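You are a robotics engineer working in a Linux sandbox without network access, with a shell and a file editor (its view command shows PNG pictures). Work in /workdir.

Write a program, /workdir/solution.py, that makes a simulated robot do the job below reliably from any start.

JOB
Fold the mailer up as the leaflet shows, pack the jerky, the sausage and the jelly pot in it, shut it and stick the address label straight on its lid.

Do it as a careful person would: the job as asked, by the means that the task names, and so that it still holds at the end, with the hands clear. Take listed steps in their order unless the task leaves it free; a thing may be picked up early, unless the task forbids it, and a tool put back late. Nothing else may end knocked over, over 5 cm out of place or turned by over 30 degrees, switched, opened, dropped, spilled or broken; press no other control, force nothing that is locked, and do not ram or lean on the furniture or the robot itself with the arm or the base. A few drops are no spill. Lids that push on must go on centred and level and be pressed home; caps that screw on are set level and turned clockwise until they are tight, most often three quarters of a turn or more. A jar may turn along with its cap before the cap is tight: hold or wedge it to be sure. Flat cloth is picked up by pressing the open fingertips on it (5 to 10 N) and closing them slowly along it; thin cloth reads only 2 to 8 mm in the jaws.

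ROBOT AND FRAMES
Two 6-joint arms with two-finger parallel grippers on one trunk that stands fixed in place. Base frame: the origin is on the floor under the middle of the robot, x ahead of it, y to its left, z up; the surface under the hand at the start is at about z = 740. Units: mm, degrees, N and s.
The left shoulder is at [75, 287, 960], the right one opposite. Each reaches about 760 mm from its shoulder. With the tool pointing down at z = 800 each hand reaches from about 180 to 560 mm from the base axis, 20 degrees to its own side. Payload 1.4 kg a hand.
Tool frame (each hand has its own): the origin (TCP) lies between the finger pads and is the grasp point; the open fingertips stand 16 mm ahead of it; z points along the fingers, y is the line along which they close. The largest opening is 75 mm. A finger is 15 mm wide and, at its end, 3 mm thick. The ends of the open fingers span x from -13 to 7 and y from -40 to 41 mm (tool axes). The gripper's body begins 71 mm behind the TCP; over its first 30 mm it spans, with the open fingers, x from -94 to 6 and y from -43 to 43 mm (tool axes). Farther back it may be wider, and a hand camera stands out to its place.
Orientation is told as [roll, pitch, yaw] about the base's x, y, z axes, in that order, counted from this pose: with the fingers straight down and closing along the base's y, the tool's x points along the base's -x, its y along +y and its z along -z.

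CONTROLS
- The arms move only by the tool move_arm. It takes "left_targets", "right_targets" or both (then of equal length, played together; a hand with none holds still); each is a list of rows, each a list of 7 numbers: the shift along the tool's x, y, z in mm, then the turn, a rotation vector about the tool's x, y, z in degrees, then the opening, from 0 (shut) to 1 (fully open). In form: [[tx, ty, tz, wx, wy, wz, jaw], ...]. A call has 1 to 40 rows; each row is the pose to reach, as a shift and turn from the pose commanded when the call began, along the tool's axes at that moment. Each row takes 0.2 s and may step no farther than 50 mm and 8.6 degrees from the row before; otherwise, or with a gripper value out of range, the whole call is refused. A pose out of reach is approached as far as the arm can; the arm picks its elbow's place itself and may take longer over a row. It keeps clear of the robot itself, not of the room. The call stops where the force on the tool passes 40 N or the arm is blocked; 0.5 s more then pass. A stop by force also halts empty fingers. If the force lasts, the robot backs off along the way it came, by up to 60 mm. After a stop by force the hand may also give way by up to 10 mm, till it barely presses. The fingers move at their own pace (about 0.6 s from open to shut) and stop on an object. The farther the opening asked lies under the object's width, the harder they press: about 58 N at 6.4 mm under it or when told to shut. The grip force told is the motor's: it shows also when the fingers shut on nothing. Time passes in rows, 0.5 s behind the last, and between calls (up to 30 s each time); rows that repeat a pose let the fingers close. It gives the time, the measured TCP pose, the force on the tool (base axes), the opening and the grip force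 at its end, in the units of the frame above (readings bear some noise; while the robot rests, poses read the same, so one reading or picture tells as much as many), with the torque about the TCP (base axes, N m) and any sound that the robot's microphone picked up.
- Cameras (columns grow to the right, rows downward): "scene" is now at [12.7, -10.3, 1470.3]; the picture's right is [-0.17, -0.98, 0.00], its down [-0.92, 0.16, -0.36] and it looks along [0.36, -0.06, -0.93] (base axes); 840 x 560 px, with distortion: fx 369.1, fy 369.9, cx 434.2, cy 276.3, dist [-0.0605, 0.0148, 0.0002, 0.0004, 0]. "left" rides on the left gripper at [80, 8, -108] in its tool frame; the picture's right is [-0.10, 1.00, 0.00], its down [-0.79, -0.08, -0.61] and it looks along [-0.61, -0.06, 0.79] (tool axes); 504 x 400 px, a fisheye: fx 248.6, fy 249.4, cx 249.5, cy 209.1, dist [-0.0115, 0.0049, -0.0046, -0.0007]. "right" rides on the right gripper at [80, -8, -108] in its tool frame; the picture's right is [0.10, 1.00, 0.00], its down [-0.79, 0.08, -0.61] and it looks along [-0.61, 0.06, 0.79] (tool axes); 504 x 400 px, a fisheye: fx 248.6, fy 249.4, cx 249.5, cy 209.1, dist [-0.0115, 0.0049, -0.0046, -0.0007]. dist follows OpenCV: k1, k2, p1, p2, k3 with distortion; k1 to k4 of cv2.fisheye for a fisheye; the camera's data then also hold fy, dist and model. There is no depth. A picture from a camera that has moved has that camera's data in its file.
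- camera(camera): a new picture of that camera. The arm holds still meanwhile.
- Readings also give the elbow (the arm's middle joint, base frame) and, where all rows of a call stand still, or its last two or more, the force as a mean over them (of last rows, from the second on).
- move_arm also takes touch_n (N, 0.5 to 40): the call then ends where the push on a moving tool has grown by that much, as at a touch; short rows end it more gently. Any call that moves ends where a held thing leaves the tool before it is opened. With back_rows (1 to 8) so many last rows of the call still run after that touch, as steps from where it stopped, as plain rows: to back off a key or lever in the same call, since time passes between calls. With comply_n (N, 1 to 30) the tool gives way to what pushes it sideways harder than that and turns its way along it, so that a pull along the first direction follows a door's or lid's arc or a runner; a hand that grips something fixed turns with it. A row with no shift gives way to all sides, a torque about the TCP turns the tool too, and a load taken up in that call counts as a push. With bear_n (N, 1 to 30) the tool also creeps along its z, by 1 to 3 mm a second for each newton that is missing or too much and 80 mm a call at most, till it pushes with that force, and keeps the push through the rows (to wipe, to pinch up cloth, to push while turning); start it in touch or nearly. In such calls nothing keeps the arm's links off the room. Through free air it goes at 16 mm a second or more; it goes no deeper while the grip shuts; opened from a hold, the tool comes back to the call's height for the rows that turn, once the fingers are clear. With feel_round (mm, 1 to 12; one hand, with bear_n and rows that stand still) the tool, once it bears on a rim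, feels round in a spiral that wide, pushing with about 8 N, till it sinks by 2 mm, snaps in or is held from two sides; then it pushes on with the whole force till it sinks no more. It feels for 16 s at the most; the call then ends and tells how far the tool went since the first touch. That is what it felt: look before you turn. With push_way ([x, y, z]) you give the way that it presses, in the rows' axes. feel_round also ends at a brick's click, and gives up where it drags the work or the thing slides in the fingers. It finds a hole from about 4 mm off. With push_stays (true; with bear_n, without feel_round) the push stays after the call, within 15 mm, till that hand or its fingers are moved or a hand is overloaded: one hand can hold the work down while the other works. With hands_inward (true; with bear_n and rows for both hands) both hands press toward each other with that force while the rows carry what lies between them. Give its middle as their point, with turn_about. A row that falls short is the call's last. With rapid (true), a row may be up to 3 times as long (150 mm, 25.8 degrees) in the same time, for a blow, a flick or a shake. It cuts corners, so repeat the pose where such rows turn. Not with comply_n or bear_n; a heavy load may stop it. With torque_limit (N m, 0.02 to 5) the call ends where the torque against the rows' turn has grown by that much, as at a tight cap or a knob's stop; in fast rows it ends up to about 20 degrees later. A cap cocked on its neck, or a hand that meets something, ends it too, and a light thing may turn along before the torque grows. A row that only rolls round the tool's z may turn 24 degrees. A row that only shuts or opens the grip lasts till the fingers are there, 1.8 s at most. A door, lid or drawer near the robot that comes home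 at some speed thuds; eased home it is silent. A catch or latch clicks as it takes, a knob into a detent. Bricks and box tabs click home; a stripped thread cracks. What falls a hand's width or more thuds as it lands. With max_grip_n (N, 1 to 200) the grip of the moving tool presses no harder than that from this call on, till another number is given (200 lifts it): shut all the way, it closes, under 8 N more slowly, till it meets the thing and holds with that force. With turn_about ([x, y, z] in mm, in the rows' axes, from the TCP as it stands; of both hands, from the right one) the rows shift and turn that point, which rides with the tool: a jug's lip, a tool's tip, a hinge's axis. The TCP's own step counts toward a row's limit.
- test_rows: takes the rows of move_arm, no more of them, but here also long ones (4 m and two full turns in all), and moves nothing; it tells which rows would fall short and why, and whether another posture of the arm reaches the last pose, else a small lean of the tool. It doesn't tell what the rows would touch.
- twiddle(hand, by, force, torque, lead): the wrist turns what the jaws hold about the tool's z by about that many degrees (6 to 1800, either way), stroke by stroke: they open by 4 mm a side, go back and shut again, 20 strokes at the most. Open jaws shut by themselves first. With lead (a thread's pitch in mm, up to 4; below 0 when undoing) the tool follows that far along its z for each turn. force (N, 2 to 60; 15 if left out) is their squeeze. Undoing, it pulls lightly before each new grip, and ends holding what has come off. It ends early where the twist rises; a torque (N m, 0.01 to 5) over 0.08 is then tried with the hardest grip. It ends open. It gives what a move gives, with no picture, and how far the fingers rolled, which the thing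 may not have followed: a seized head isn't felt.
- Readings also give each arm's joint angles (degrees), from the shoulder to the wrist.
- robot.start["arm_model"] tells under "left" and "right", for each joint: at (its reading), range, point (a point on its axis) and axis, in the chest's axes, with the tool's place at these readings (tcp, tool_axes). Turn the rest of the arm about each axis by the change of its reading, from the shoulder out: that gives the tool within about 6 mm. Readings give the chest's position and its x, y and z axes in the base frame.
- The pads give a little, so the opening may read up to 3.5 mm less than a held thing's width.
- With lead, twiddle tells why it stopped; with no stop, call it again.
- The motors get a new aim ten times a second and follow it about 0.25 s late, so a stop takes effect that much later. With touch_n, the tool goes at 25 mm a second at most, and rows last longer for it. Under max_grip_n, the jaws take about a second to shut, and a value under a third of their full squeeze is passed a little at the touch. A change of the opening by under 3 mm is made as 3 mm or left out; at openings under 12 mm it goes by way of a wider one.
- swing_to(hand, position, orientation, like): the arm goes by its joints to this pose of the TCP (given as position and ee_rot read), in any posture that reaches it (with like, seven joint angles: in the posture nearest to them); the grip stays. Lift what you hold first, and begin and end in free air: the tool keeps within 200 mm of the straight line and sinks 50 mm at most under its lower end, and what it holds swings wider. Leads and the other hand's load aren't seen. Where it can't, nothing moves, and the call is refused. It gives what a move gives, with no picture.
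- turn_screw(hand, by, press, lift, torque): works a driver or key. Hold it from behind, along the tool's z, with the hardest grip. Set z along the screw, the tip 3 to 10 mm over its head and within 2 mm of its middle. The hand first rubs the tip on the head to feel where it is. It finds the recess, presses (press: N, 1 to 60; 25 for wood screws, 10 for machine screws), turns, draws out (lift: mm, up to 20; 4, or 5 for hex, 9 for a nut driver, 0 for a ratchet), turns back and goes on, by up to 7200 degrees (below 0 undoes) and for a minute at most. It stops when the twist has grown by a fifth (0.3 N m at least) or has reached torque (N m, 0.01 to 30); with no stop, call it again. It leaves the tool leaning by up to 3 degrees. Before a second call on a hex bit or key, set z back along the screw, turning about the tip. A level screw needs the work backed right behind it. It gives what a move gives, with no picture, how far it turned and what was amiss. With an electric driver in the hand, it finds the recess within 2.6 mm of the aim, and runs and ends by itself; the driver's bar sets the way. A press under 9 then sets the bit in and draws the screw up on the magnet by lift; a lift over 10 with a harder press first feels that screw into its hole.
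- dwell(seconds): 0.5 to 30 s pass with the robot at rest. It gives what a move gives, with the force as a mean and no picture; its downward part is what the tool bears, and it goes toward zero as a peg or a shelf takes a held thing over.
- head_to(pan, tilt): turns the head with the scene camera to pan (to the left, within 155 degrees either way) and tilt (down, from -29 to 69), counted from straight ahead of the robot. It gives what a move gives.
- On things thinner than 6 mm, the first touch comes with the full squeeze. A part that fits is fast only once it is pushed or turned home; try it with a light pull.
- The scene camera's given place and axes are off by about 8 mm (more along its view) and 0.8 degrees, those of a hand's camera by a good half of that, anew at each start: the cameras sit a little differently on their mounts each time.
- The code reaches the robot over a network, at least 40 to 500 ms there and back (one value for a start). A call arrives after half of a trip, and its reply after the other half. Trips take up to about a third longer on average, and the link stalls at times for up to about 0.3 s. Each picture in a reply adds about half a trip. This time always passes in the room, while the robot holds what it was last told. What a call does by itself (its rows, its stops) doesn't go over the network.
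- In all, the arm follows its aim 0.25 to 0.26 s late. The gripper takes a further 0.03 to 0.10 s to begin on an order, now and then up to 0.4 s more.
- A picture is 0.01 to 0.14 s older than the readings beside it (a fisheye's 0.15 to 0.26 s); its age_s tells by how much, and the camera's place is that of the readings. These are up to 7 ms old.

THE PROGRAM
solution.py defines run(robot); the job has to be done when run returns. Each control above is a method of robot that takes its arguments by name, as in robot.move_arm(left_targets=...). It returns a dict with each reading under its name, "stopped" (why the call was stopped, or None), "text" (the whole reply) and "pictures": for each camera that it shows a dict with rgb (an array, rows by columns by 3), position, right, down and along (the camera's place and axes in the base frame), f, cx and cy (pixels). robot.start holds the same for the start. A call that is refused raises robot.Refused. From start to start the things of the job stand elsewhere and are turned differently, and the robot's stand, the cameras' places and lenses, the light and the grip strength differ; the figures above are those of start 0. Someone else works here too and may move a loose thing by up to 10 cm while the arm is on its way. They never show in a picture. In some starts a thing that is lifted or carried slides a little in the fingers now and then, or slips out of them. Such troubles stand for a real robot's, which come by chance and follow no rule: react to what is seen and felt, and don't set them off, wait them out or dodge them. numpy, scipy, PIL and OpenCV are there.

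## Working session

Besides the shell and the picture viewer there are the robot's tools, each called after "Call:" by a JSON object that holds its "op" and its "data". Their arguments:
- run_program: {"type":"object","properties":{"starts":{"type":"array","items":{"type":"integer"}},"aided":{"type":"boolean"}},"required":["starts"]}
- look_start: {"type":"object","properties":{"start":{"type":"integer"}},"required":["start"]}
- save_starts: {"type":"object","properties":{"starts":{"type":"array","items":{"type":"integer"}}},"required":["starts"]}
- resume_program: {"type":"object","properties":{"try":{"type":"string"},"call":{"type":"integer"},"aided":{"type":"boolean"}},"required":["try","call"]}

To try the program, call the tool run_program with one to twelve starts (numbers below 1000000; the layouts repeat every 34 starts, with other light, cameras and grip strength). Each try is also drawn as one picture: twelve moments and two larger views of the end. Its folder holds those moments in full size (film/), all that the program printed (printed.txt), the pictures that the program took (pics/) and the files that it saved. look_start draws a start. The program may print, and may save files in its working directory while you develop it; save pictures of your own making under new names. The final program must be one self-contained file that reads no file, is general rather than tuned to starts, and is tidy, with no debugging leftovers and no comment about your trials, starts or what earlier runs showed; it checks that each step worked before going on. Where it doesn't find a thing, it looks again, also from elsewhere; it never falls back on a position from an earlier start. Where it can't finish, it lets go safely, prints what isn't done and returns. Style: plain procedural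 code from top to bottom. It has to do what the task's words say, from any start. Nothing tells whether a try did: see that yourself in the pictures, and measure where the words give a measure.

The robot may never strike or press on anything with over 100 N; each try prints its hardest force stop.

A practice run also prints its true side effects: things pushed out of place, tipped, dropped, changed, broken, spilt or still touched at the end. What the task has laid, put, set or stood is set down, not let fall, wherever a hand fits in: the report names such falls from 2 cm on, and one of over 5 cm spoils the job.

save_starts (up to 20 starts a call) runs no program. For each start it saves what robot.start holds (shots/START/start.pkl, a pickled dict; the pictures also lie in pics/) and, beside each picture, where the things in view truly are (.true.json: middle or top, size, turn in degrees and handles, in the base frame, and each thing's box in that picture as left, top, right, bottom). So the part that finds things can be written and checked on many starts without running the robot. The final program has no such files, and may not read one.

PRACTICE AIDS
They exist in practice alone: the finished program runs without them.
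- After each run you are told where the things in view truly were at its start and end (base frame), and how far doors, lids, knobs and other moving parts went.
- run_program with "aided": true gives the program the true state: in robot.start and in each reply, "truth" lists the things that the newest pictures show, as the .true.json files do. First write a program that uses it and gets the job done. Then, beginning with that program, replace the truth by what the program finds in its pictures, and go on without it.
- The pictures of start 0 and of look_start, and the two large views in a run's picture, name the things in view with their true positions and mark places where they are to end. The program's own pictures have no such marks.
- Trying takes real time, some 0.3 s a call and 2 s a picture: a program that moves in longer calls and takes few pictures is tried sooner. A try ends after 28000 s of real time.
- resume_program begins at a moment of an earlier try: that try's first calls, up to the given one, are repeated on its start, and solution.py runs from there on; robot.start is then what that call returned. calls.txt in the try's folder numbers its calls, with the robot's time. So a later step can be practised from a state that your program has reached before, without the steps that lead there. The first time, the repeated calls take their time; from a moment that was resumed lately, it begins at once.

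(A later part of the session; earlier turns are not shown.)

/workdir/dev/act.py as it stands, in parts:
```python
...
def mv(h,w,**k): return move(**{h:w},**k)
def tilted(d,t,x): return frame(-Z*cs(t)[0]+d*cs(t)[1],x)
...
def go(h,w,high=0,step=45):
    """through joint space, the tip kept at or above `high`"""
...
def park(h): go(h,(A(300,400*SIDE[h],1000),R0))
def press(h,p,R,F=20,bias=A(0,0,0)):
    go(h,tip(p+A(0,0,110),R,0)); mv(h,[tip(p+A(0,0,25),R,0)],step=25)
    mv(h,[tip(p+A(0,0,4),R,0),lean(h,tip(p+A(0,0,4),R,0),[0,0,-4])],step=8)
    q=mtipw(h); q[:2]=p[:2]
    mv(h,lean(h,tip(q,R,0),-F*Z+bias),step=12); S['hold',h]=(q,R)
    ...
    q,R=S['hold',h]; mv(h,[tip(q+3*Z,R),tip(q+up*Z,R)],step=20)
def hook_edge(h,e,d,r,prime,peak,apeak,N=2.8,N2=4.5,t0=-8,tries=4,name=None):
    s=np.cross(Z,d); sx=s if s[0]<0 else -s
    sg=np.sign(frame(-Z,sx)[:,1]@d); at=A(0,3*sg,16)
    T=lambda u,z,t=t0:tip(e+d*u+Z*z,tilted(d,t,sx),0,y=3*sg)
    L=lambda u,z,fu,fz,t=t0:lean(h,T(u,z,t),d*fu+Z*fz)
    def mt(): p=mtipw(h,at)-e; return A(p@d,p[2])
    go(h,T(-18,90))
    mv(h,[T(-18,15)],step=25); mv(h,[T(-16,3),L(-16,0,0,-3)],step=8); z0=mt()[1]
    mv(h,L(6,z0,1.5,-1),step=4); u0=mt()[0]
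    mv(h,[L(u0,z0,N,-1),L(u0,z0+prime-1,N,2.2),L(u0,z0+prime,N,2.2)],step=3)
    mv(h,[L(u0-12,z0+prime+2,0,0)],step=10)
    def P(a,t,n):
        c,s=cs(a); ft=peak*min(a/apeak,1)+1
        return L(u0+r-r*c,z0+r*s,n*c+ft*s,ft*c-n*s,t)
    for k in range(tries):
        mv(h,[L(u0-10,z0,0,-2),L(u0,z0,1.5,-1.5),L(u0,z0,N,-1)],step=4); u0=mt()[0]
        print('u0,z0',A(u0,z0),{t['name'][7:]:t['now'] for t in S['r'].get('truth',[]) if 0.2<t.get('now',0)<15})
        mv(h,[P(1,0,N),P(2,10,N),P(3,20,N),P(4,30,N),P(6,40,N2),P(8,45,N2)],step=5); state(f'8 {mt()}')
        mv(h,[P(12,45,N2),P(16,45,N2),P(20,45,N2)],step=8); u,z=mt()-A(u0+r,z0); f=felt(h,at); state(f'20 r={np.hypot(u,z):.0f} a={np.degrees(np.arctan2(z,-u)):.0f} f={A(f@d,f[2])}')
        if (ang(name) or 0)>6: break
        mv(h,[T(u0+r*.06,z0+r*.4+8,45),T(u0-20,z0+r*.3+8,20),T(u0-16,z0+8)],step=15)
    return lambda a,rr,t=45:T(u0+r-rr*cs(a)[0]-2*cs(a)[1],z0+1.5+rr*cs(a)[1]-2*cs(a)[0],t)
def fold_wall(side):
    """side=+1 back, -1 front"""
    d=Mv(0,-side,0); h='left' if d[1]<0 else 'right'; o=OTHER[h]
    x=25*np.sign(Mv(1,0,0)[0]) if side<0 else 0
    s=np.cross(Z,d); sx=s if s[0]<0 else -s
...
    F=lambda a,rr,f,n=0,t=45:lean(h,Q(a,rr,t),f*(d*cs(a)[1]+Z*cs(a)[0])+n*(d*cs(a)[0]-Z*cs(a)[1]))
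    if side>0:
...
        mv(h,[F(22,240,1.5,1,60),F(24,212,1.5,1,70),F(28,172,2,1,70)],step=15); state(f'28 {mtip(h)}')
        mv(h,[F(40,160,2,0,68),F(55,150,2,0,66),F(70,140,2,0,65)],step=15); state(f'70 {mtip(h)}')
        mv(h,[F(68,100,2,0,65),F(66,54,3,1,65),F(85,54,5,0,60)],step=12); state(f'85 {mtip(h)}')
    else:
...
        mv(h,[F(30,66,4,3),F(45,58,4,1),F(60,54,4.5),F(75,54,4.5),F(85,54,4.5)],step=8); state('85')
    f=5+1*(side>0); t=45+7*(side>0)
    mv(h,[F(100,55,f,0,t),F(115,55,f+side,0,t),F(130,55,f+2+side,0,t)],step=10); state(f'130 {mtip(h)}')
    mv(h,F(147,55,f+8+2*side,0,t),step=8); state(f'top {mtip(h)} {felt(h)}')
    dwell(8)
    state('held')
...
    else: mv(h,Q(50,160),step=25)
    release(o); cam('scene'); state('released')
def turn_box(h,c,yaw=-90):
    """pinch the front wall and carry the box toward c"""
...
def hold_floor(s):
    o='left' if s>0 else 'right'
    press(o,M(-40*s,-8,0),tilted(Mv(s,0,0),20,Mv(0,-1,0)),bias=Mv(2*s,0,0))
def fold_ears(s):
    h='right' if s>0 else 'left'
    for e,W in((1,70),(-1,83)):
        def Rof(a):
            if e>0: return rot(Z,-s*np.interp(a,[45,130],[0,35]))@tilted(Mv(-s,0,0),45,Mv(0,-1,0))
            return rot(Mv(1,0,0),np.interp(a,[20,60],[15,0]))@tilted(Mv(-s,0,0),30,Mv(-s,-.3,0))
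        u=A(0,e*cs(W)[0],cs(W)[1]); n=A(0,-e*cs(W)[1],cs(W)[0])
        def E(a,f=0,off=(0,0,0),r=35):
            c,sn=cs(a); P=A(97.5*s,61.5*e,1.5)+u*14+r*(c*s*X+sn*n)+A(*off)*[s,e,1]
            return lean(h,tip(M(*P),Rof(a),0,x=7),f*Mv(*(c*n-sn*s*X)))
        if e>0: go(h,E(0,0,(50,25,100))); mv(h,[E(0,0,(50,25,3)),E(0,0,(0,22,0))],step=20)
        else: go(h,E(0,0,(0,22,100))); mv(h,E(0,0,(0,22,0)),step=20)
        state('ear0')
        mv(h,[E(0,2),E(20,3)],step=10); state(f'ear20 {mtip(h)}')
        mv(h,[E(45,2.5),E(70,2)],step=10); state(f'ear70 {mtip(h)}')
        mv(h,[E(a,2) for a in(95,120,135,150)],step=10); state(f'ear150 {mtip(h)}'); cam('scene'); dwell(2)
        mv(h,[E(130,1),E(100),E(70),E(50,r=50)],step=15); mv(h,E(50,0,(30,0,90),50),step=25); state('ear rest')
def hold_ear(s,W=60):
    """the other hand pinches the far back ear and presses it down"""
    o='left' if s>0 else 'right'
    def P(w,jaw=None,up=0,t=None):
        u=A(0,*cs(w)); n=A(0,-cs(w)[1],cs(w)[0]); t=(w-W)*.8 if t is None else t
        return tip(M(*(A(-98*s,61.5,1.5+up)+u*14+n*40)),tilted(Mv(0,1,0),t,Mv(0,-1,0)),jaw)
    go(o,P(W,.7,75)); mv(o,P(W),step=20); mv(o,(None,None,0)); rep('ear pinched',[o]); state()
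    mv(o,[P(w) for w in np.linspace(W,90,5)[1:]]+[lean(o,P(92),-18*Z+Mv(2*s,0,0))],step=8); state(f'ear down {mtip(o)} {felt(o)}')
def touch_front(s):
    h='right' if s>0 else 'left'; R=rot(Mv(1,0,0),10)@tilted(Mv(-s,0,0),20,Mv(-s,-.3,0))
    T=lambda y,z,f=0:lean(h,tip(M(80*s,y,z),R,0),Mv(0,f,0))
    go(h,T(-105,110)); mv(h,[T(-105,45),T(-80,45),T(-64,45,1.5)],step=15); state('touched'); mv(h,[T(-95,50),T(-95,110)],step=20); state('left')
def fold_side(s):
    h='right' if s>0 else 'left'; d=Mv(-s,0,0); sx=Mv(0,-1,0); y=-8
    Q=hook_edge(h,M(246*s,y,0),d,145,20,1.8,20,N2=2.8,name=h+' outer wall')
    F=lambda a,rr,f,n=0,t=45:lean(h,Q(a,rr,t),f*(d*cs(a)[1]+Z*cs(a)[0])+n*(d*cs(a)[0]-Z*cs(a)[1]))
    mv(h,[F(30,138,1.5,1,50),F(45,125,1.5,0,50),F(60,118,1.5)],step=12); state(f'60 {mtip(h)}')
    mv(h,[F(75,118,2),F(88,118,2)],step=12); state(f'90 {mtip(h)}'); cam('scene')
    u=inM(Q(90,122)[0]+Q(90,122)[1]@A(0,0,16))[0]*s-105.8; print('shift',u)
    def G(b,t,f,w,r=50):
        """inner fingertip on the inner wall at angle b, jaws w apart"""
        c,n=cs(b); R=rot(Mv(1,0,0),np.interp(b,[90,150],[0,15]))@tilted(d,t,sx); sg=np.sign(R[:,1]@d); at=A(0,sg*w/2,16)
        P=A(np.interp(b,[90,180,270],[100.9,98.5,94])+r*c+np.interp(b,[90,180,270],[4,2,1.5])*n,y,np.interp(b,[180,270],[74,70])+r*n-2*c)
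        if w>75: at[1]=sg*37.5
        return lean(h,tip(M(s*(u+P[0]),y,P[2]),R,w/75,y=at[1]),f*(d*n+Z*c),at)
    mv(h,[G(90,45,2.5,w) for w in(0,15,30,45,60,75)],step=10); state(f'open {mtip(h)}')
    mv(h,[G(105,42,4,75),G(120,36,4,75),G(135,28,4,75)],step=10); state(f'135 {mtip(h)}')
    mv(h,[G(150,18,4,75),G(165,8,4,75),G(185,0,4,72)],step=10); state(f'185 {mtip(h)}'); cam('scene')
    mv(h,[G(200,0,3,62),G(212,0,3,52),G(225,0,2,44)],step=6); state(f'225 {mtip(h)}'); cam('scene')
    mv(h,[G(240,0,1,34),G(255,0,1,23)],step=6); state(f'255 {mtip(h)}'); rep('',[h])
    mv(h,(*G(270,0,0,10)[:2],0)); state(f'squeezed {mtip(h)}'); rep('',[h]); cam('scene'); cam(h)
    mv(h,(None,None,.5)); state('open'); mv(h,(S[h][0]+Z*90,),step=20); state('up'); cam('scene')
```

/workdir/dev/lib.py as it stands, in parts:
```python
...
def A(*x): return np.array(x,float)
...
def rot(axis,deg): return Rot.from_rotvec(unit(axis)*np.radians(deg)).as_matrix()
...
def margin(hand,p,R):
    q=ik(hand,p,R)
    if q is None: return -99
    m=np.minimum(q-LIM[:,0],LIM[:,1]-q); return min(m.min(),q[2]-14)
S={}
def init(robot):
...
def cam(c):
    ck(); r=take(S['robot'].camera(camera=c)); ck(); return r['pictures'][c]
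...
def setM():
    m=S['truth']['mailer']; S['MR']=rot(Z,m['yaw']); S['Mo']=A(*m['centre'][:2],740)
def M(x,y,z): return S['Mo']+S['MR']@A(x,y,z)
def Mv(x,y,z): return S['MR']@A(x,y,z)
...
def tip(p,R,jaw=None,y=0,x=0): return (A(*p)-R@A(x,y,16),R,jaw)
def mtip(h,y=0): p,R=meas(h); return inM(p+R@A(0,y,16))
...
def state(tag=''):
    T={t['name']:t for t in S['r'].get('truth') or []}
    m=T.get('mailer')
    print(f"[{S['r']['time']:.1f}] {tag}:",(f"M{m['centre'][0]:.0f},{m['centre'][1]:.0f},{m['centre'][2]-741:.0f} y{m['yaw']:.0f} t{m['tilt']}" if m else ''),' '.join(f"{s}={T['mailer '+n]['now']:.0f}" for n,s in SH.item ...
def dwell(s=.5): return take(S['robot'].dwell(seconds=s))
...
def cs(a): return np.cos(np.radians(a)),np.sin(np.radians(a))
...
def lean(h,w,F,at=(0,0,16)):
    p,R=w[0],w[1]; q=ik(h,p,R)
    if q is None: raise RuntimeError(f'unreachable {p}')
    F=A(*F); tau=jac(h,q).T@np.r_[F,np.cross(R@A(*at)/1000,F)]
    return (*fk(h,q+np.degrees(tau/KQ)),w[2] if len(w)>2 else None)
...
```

View /workdir/dev/a.png

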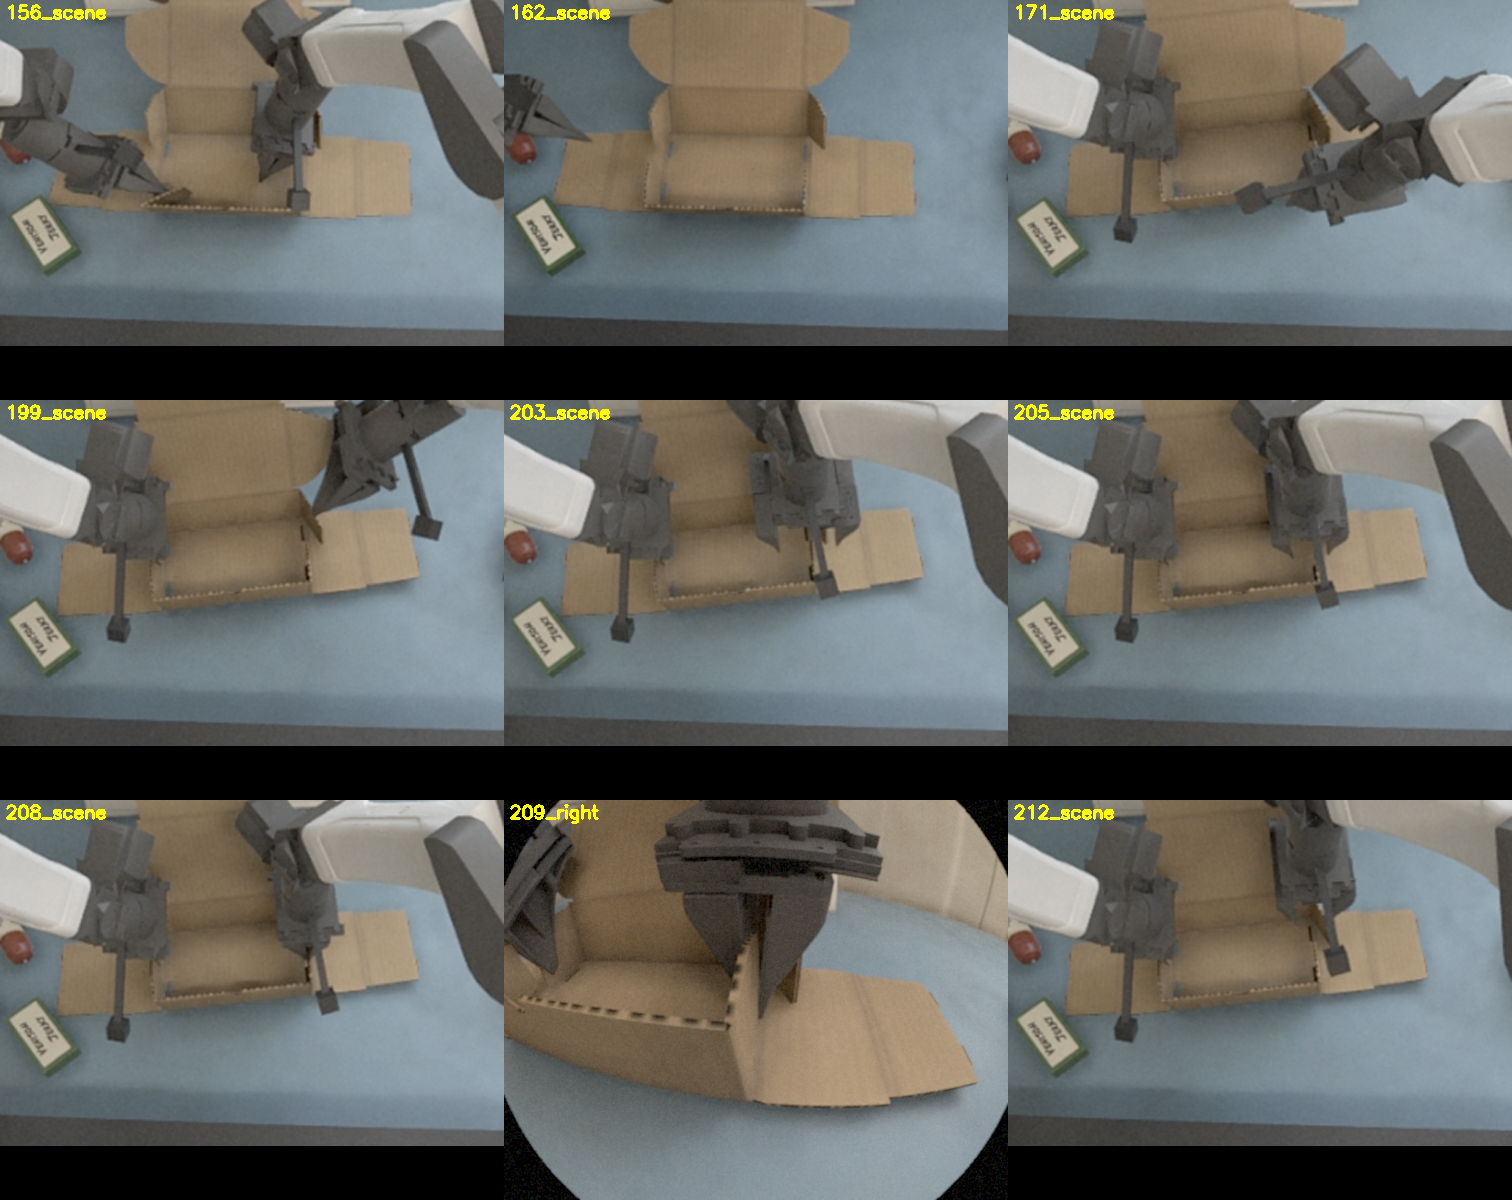

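```bash
cd /workdir
python3 - <<'E'
s=open('dev/act.py').read()
s=s.replace("    dwell(8)\n","    dwell(30)\n").replace("mv(h,F(147,55,f+8+2*side,0,t),step=8)","mv(h,F(150,55,f+13+side,0,t),step=8)")
s=s.replace("press(o,M(-40*s,-8,0),tilted(Mv(s,0,0),20,Mv(0,-1,0)),bias=Mv(2*s,0,0))","press(o,M(-35*s,0,0),rot(Mv(1,0,0),28)@tilted(Mv(s,0,0),20,Mv(0,-1,0)),bias=Mv(2*s,0,0))")
s=s.replace("state(f'ear150 {mtip(h)}'); cam('scene'); dwell(2)","state(f'ear150 {mtip(h)}'); dwell(8)").replace("for a in(95,120,135,150)]","for a in(95,120,135,150+4*e)]")
i=s.index('def hold_ear'); j=s.index('def touch_front')
s=s[:i]+'''def touch_back(s):
    h='right' if s>0 else 'left'; R=rot(Z,-12*s)@tilted(Mv(-s,0,0),55,Mv(0,-1,0))
    T=lambda x,y,z,f=0:lean(h,tip(M(x*s,y,z),R,0,x=7),Mv(0,-f,0))
    go(h,T(190,110,110)); mv(h,[T(175,128,45),T(95,135,42)],step=20); state('behind')
    mv(h,[T(95,122,85,.5),T(95,95,110,1),T(95,62,120,1.5),T(95,40,114,2)],step=10); state(f'pushed {mtip(h)}'); cam('scene'); dwell(3)
    mv(h,[T(95,62,120),T(95,90,115),T(190,90,130)],step=15); state('left')
'''+s[j:]
s=s.replace("def hook_edge(h,e,d,r,prime,peak,apeak,N=2.8,N2=4.5,t0=-8,tries=4,name=None):","def hook_edge(h,e,d,r,prime,peak,apeak,N=2.8,N2=4.5,t0=-8,tries=4,name=None,back=0):")
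s=s.replace("    return lambda a,rr,t=45:T(u0+r-rr*cs(a)[0]-2*cs(a)[1],z0+1.5+rr*cs(a)[1]-2*cs(a)[0],t)",
"    return lambda a,rr,t=45,b=0:tip(e+d*(u0+r-rr*cs(a)[0]-2*cs(a)[1])+Z*(z0+1.5+rr*cs(a)[1]-2*cs(a)[0]),rot(np.cross(Z,sx),-b)@tilted(d,t,sx) if 0 else rot(np.cross(Z,sx),b)@tilted(d,t,sx),0,y=3*sg)")
s=s.replace("rot(np.cross(Z,sx),-b)@tilted(d,t,sx) if 0 else ","")
i=s.index('def fold_side')
t=s[i:]
t=t.replace("lean(h,Q(a,rr,t),","lean(h,Q(a,rr,t,np.interp(a,[20,75],[0,25])),").replace("np.interp(b,[90,150],[0,15])","25")
s=s[:i]+t
open('dev/act.py','w').write(s)
E
cat > solution.py <<'E'
import sys; sys.path.insert(0,'/workdir/dev')
from act import *
def run(robot):
    init(robot); S['tolerant']=1
    park('left');park('right')
    cam('scene'); setM()
    fold_wall(-1); setM(); state()
    fold_wall(1); setM(); state(); park('right')
    turn_box('left',(385,100)); park('left'); cam('scene'); setM(); state()
    turn_box('right',(385,100)); park('right'); cam('scene'); setM(); state()
    hold_floor(1); cam('scene'); setM(); fold_ears(1); cam('scene'); touch_back(1); touch_front(1); cam('scene'); setM(); fold_side(1)
E
python3 - <<'E'
import sys; sys.path.insert(0,'/workdir/dev')
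from act import *
S['MR']=rot(Z,-90)
for xc,yc in((385,100),(410,0),(410,-80)):
  S['Mo']=A(xc,yc,740)
  for s,h in((1,'right'),(-1,'left')):
    R=rot(Z,-12*s)@tilted(Mv(-s,0,0),55,Mv(0,-1,0))
    print(xc,yc,h,[round(margin(h,*tip(M(x*s,y,z),R,0,x=7)[:2])) for x,y,z in((190,110,110),(175,128,45),(95,135,42),(95,122,85),(95,40,114),(190,90,130))])
sx=Mv(0,-1,0); print(rot(np.cross(Z,sx),25)@A(0,0,-1), rot(Mv(1,0,0),25)@A(0,0,-1))
E
```

```text
385 100 right [37, 38, 42, 43, 45, 37]
385 100 left [19, 29, 33, 33, 33, 19]
410 0 right [34, 34, 37, 37, 37, 33]
410 0 left [34, 34, 37, 37, 37, 33]
410 -80 right [20, 29, 34, 34, 34, 21]
410 -80 left [36, 37, 41, 41, 42, 36]
[ 0.4  0.  -0.9] [ 0.4  0.  -0.9]
```

```bash
cd /workdir && echo ------- && cat solution.py && echo ------- && cat dev/act.py
```

```text
-------
import sys; sys.path.insert(0,'/workdir/dev')
from act import *
def run(robot):
    init(robot); S['tolerant']=1
    park('left');park('right')
    cam('scene'); setM()
    fold_wall(-1); setM(); state()
    fold_wall(1); setM(); state(); park('right')
    turn_box('left',(385,100)); park('left'); cam('scene'); setM(); state()
    turn_box('right',(385,100)); park('right'); cam('scene'); setM(); state()
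    hold_floor(1); cam('scene'); setM(); fold_ears(1); cam('scene'); touch_back(1); touch_front(1); cam('scene'); setM(); fold_side(1)
-------
from lib import *
OTHER={'left':'right','right':'left'}; SIDE={'left':1,'right':-1}
def mv(h,w,**k): return move(**{h:w},**k)
def tilted(d,t,x): return frame(-Z*cs(t)[0]+d*cs(t)[1],x)
def mtipw(h,at=(0,0,16)): p,R=meas(h); return p+R@A(*at)
def go(h,w,high=0,step=45):
    """through joint space, the tip kept at or above `high`"""
    q0=ik(h,S[h][0],S[h][1]); q1=ik(h,w[0],w[1]); rows=[]
    if q1 is None: raise RuntimeError('unreachable')
    z0=(S[h][0]+16*S[h][1][:,2])[2]; z1=(w[0]+16*w[1][:,2])[2]; high=max(high,min(z0,z1))
    n=max(2,int(np.abs(q1-q0).max()/6)+1)
    for f in np.linspace(0,1,n+1):
        p,R=fk(h,q0+(q1-q0)*f); rows.append((p+Z*max(0,high-(p+16*R[:,2])[2]),R))
    if high<=z0+.1: rows=rows[1:]
    return mv(h,rows+[w],step=step)
def park(h): go(h,(A(300,400*SIDE[h],1000),R0))
def press(h,p,R,F=20,bias=A(0,0,0)):
    go(h,tip(p+A(0,0,110),R,0)); mv(h,[tip(p+A(0,0,25),R,0)],step=25)
    mv(h,[tip(p+A(0,0,4),R,0),lean(h,tip(p+A(0,0,4),R,0),[0,0,-4])],step=8)
    q=mtipw(h); q[:2]=p[:2]
    mv(h,lean(h,tip(q,R,0),-F*Z+bias),step=12); S['hold',h]=(q,R)
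def release(h,up=110):
    q,R=S['hold',h]; mv(h,[tip(q+3*Z,R),tip(q+up*Z,R)],step=20)
def hook_edge(h,e,d,r,prime,peak,apeak,N=2.8,N2=4.5,t0=-8,tries=4,name=None,back=0):
    s=np.cross(Z,d); sx=s if s[0]<0 else -s
    sg=np.sign(frame(-Z,sx)[:,1]@d); at=A(0,3*sg,16)
    T=lambda u,z,t=t0:tip(e+d*u+Z*z,tilted(d,t,sx),0,y=3*sg)
    L=lambda u,z,fu,fz,t=t0:lean(h,T(u,z,t),d*fu+Z*fz)
    def mt(): p=mtipw(h,at)-e; return A(p@d,p[2])
    go(h,T(-18,90))
    mv(h,[T(-18,15)],step=25); mv(h,[T(-16,3),L(-16,0,0,-3)],step=8); z0=mt()[1]
    mv(h,L(6,z0,1.5,-1),step=4); u0=mt()[0]
    mv(h,[L(u0,z0,N,-1),L(u0,z0+prime-1,N,2.2),L(u0,z0+prime,N,2.2)],step=3)
    mv(h,[L(u0-12,z0+prime+2,0,0)],step=10)
    def P(a,t,n):
        c,s=cs(a); ft=peak*min(a/apeak,1)+1
        return L(u0+r-r*c,z0+r*s,n*c+ft*s,ft*c-n*s,t)
    for k in range(tries):
        mv(h,[L(u0-10,z0,0,-2),L(u0,z0,1.5,-1.5),L(u0,z0,N,-1)],step=4); u0=mt()[0]
        print('u0,z0',A(u0,z0),{t['name'][7:]:t['now'] for t in S['r'].get('truth',[]) if 0.2<t.get('now',0)<15})
        mv(h,[P(1,0,N),P(2,10,N),P(3,20,N),P(4,30,N),P(6,40,N2),P(8,45,N2)],step=5); state(f'8 {mt()}')
        mv(h,[P(12,45,N2),P(16,45,N2),P(20,45,N2)],step=8); u,z=mt()-A(u0+r,z0); f=felt(h,at); state(f'20 r={np.hypot(u,z):.0f} a={np.degrees(np.arctan2(z,-u)):.0f} f={A(f@d,f[2])}')
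        if (ang(name) or 0)>6: break
        mv(h,[T(u0+r*.06,z0+r*.4+8,45),T(u0-20,z0+r*.3+8,20),T(u0-16,z0+8)],step=15)
    return lambda a,rr,t=45,b=0:tip(e+d*(u0+r-rr*cs(a)[0]-2*cs(a)[1])+Z*(z0+1.5+rr*cs(a)[1]-2*cs(a)[0]),rot(np.cross(Z,sx),b)@tilted(d,t,sx),0,y=3*sg)
def fold_wall(side):
    """side=+1 back, -1 front"""
    d=Mv(0,-side,0); h='left' if d[1]<0 else 'right'; o=OTHER[h]
    x=25*np.sign(Mv(1,0,0)[0]) if side<0 else 0
    s=np.cross(Z,d); sx=s if s[0]<0 else -s
    press(o,M(x,-24 if side>0 else 25,0),tilted(-d,10 if side>0 else 30,sx),bias=-2.5*d)
    F=lambda a,rr,f,n=0,t=45:lean(h,Q(a,rr,t),f*(d*cs(a)[1]+Z*cs(a)[0])+n*(d*cs(a)[0]-Z*cs(a)[1]))
    if side>0:
        Q=hook_edge(h,M(x,313,0),d,251,35,1.3,20,N2=2.8,name='back wall')
        mv(h,[F(22,240,1.5,1,60),F(24,212,1.5,1,70),F(28,172,2,1,70)],step=15); state(f'28 {mtip(h)}')
        mv(h,[F(40,160,2,0,68),F(55,150,2,0,66),F(70,140,2,0,65)],step=15); state(f'70 {mtip(h)}')
        mv(h,[F(68,100,2,0,65),F(66,54,3,1,65),F(85,54,5,0,60)],step=12); state(f'85 {mtip(h)}')
    else:
        Q=hook_edge(h,M(x,-130,0),d,68,4,4.5,10,name='front wall')
        mv(h,[F(30,66,4,3),F(45,58,4,1),F(60,54,4.5),F(75,54,4.5),F(85,54,4.5)],step=8); state('85')
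    f=5+1*(side>0); t=45+7*(side>0)
    mv(h,[F(100,55,f,0,t),F(115,55,f+side,0,t),F(130,55,f+2+side,0,t)],step=10); state(f'130 {mtip(h)}')
    mv(h,F(150,55,f+13+side,0,t),step=8); state(f'top {mtip(h)} {felt(h)}')
    dwell(30)
    state('held')
    mv(h,[F(130,55,4,0,t),F(105,55,2,0,t),Q(75,55,t),Q(25,55,55)]+[Q(20,130,65)]*(side>0),step=15); state('rest')
    if side>0: mv(h,[Q(22,260,62),Q(25,300,45)],step=25)
    else: mv(h,Q(50,160),step=25)
    release(o); cam('scene'); state('released')
def turn_box(h,c,yaw=-90):
    """pinch the front wall and carry the box toward c"""
    x=35*np.sign(Mv(1,0,0)[1]*SIDE[h]-.5*Mv(1,0,0)[0])
    a=(yaw-np.degrees(np.arctan2(*Mv(1,0,0)[1::-1]))+180)%360-180
    def pose(f,sg,z=38,y=-63):
        Rm=rot(Z,a*f)@S['MR']; o=S['Mo']*(1-f)+A(*c,740)*f
        return tip(o+Rm@A(x,y,z),frame(-Z,Rm@X*sg))[:2]
    fs=np.linspace(0,1,13)
    def reach(sg): return next((i for i,f in enumerate(fs) if min(margin(h,*pose(f,sg)),margin(h,*pose(f,sg,110)))<5),len(fs))
    sg=max((1,-1),key=reach); n=reach(sg); print('turn',a,n)
    go(h,(*pose(0,sg,110,-70),.8)); mv(h,[pose(0,sg,50,-70),pose(0,sg)],step=20); mv(h,(None,None,0),max_grip_n=30); rep('pinched',[h]); state()
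    mv(h,[pose(f,sg) for f in fs[1:n]],step=15); state('turned')
    mv(h,(None,None,.6),max_grip_n=200); mv(h,pose(fs[n-1],sg,110),step=25)
def hold_floor(s):
    o='left' if s>0 else 'right'
    press(o,M(-35*s,0,0),rot(Mv(1,0,0),28)@tilted(Mv(s,0,0),20,Mv(0,-1,0)),bias=Mv(2*s,0,0))
def fold_ears(s):
    h='right' if s>0 else 'left'
    for e,W in((1,70),(-1,83)):
        def Rof(a):
            if e>0: return rot(Z,-s*np.interp(a,[45,130],[0,35]))@tilted(Mv(-s,0,0),45,Mv(0,-1,0))
            return rot(Mv(1,0,0),np.interp(a,[20,60],[15,0]))@tilted(Mv(-s,0,0),30,Mv(-s,-.3,0))
        u=A(0,e*cs(W)[0],cs(W)[1]); n=A(0,-e*cs(W)[1],cs(W)[0])
        def E(a,f=0,off=(0,0,0),r=35):
            c,sn=cs(a); P=A(97.5*s,61.5*e,1.5)+u*14+r*(c*s*X+sn*n)+A(*off)*[s,e,1]
            return lean(h,tip(M(*P),Rof(a),0,x=7),f*Mv(*(c*n-sn*s*X)))
        if e>0: go(h,E(0,0,(50,25,100))); mv(h,[E(0,0,(50,25,3)),E(0,0,(0,22,0))],step=20)
        else: go(h,E(0,0,(0,22,100))); mv(h,E(0,0,(0,22,0)),step=20)
        state('ear0')
        mv(h,[E(0,2),E(20,3)],step=10); state(f'ear20 {mtip(h)}')
        mv(h,[E(45,2.5),E(70,2)],step=10); state(f'ear70 {mtip(h)}')
        mv(h,[E(a,2) for a in(95,120,135,150+4*e)],step=10); state(f'ear150 {mtip(h)}'); dwell(8)
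        mv(h,[E(130,1),E(100),E(70),E(50,r=50)],step=15); mv(h,E(50,0,(30,0,90),50),step=25); state('ear rest')
def touch_back(s):
    h='right' if s>0 else 'left'; R=rot(Z,-12*s)@tilted(Mv(-s,0,0),55,Mv(0,-1,0))
    T=lambda x,y,z,f=0:lean(h,tip(M(x*s,y,z),R,0,x=7),Mv(0,-f,0))
    go(h,T(190,110,110)); mv(h,[T(175,128,45),T(95,135,42)],step=20); state('behind')
    mv(h,[T(95,122,85,.5),T(95,95,110,1),T(95,62,120,1.5),T(95,40,114,2)],step=10); state(f'pushed {mtip(h)}'); cam('scene'); dwell(3)
    mv(h,[T(95,62,120),T(95,90,115),T(190,90,130)],step=15); state('left')
def touch_front(s):
    h='right' if s>0 else 'left'; R=rot(Mv(1,0,0),10)@tilted(Mv(-s,0,0),20,Mv(-s,-.3,0))
    T=lambda y,z,f=0:lean(h,tip(M(80*s,y,z),R,0),Mv(0,f,0))
    go(h,T(-105,110)); mv(h,[T(-105,45),T(-80,45),T(-64,45,1.5)],step=15); state('touched'); mv(h,[T(-95,50),T(-95,110)],step=20); state('left')
def fold_side(s):
    h='right' if s>0 else 'left'; d=Mv(-s,0,0); sx=Mv(0,-1,0); y=-8
    Q=hook_edge(h,M(246*s,y,0),d,145,20,1.8,20,N2=2.8,name=h+' outer wall')
    F=lambda a,rr,f,n=0,t=45:lean(h,Q(a,rr,t,np.interp(a,[20,75],[0,25])),f*(d*cs(a)[1]+Z*cs(a)[0])+n*(d*cs(a)[0]-Z*cs(a)[1]))
    mv(h,[F(30,138,1.5,1,50),F(45,125,1.5,0,50),F(60,118,1.5)],step=12); state(f'60 {mtip(h)}')
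    mv(h,[F(75,118,2),F(88,118,2)],step=12); state(f'90 {mtip(h)}'); cam('scene')
    u=inM(Q(90,122)[0]+Q(90,122)[1]@A(0,0,16))[0]*s-105.8; print('shift',u)
    def G(b,t,f,w,r=50):
        """inner fingertip on the inner wall at angle b, jaws w apart"""
        c,n=cs(b); R=rot(Mv(1,0,0),25)@tilted(d,t,sx); sg=np.sign(R[:,1]@d); at=A(0,sg*w/2,16)
        P=A(np.interp(b,[90,180,270],[100.9,98.5,94])+r*c+np.interp(b,[90,180,270],[4,2,1.5])*n,y,np.interp(b,[180,270],[74,70])+r*n-2*c)
        if w>75: at[1]=sg*37.5
        return lean(h,tip(M(s*(u+P[0]),y,P[2]),R,w/75,y=at[1]),f*(d*n+Z*c),at)
    mv(h,[G(90,45,2.5,w) for w in(0,15,30,45,60,75)],step=10); state(f'open {mtip(h)}')
    mv(h,[G(105,42,4,75),G(120,36,4,75),G(135,28,4,75)],step=10); state(f'135 {mtip(h)}')
    mv(h,[G(150,18,4,75),G(165,8,4,75),G(185,0,4,72)],step=10); state(f'185 {mtip(h)}'); cam('scene')
    mv(h,[G(200,0,3,62),G(212,0,3,52),G(225,0,2,44)],step=6); state(f'225 {mtip(h)}'); cam('scene')
    mv(h,[G(240,0,1,34),G(255,0,1,23)],step=6); state(f'255 {mtip(h)}'); rep('',[h])
    mv(h,(*G(270,0,0,10)[:2],0)); state(f'squeezed {mtip(h)}'); rep('',[h]); cam('scene'); cam(h)
    mv(h,(None,None,.5)); state('open'); mv(h,(S[h][0]+Z*90,),step=20); state('up'); cam('scene')
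```

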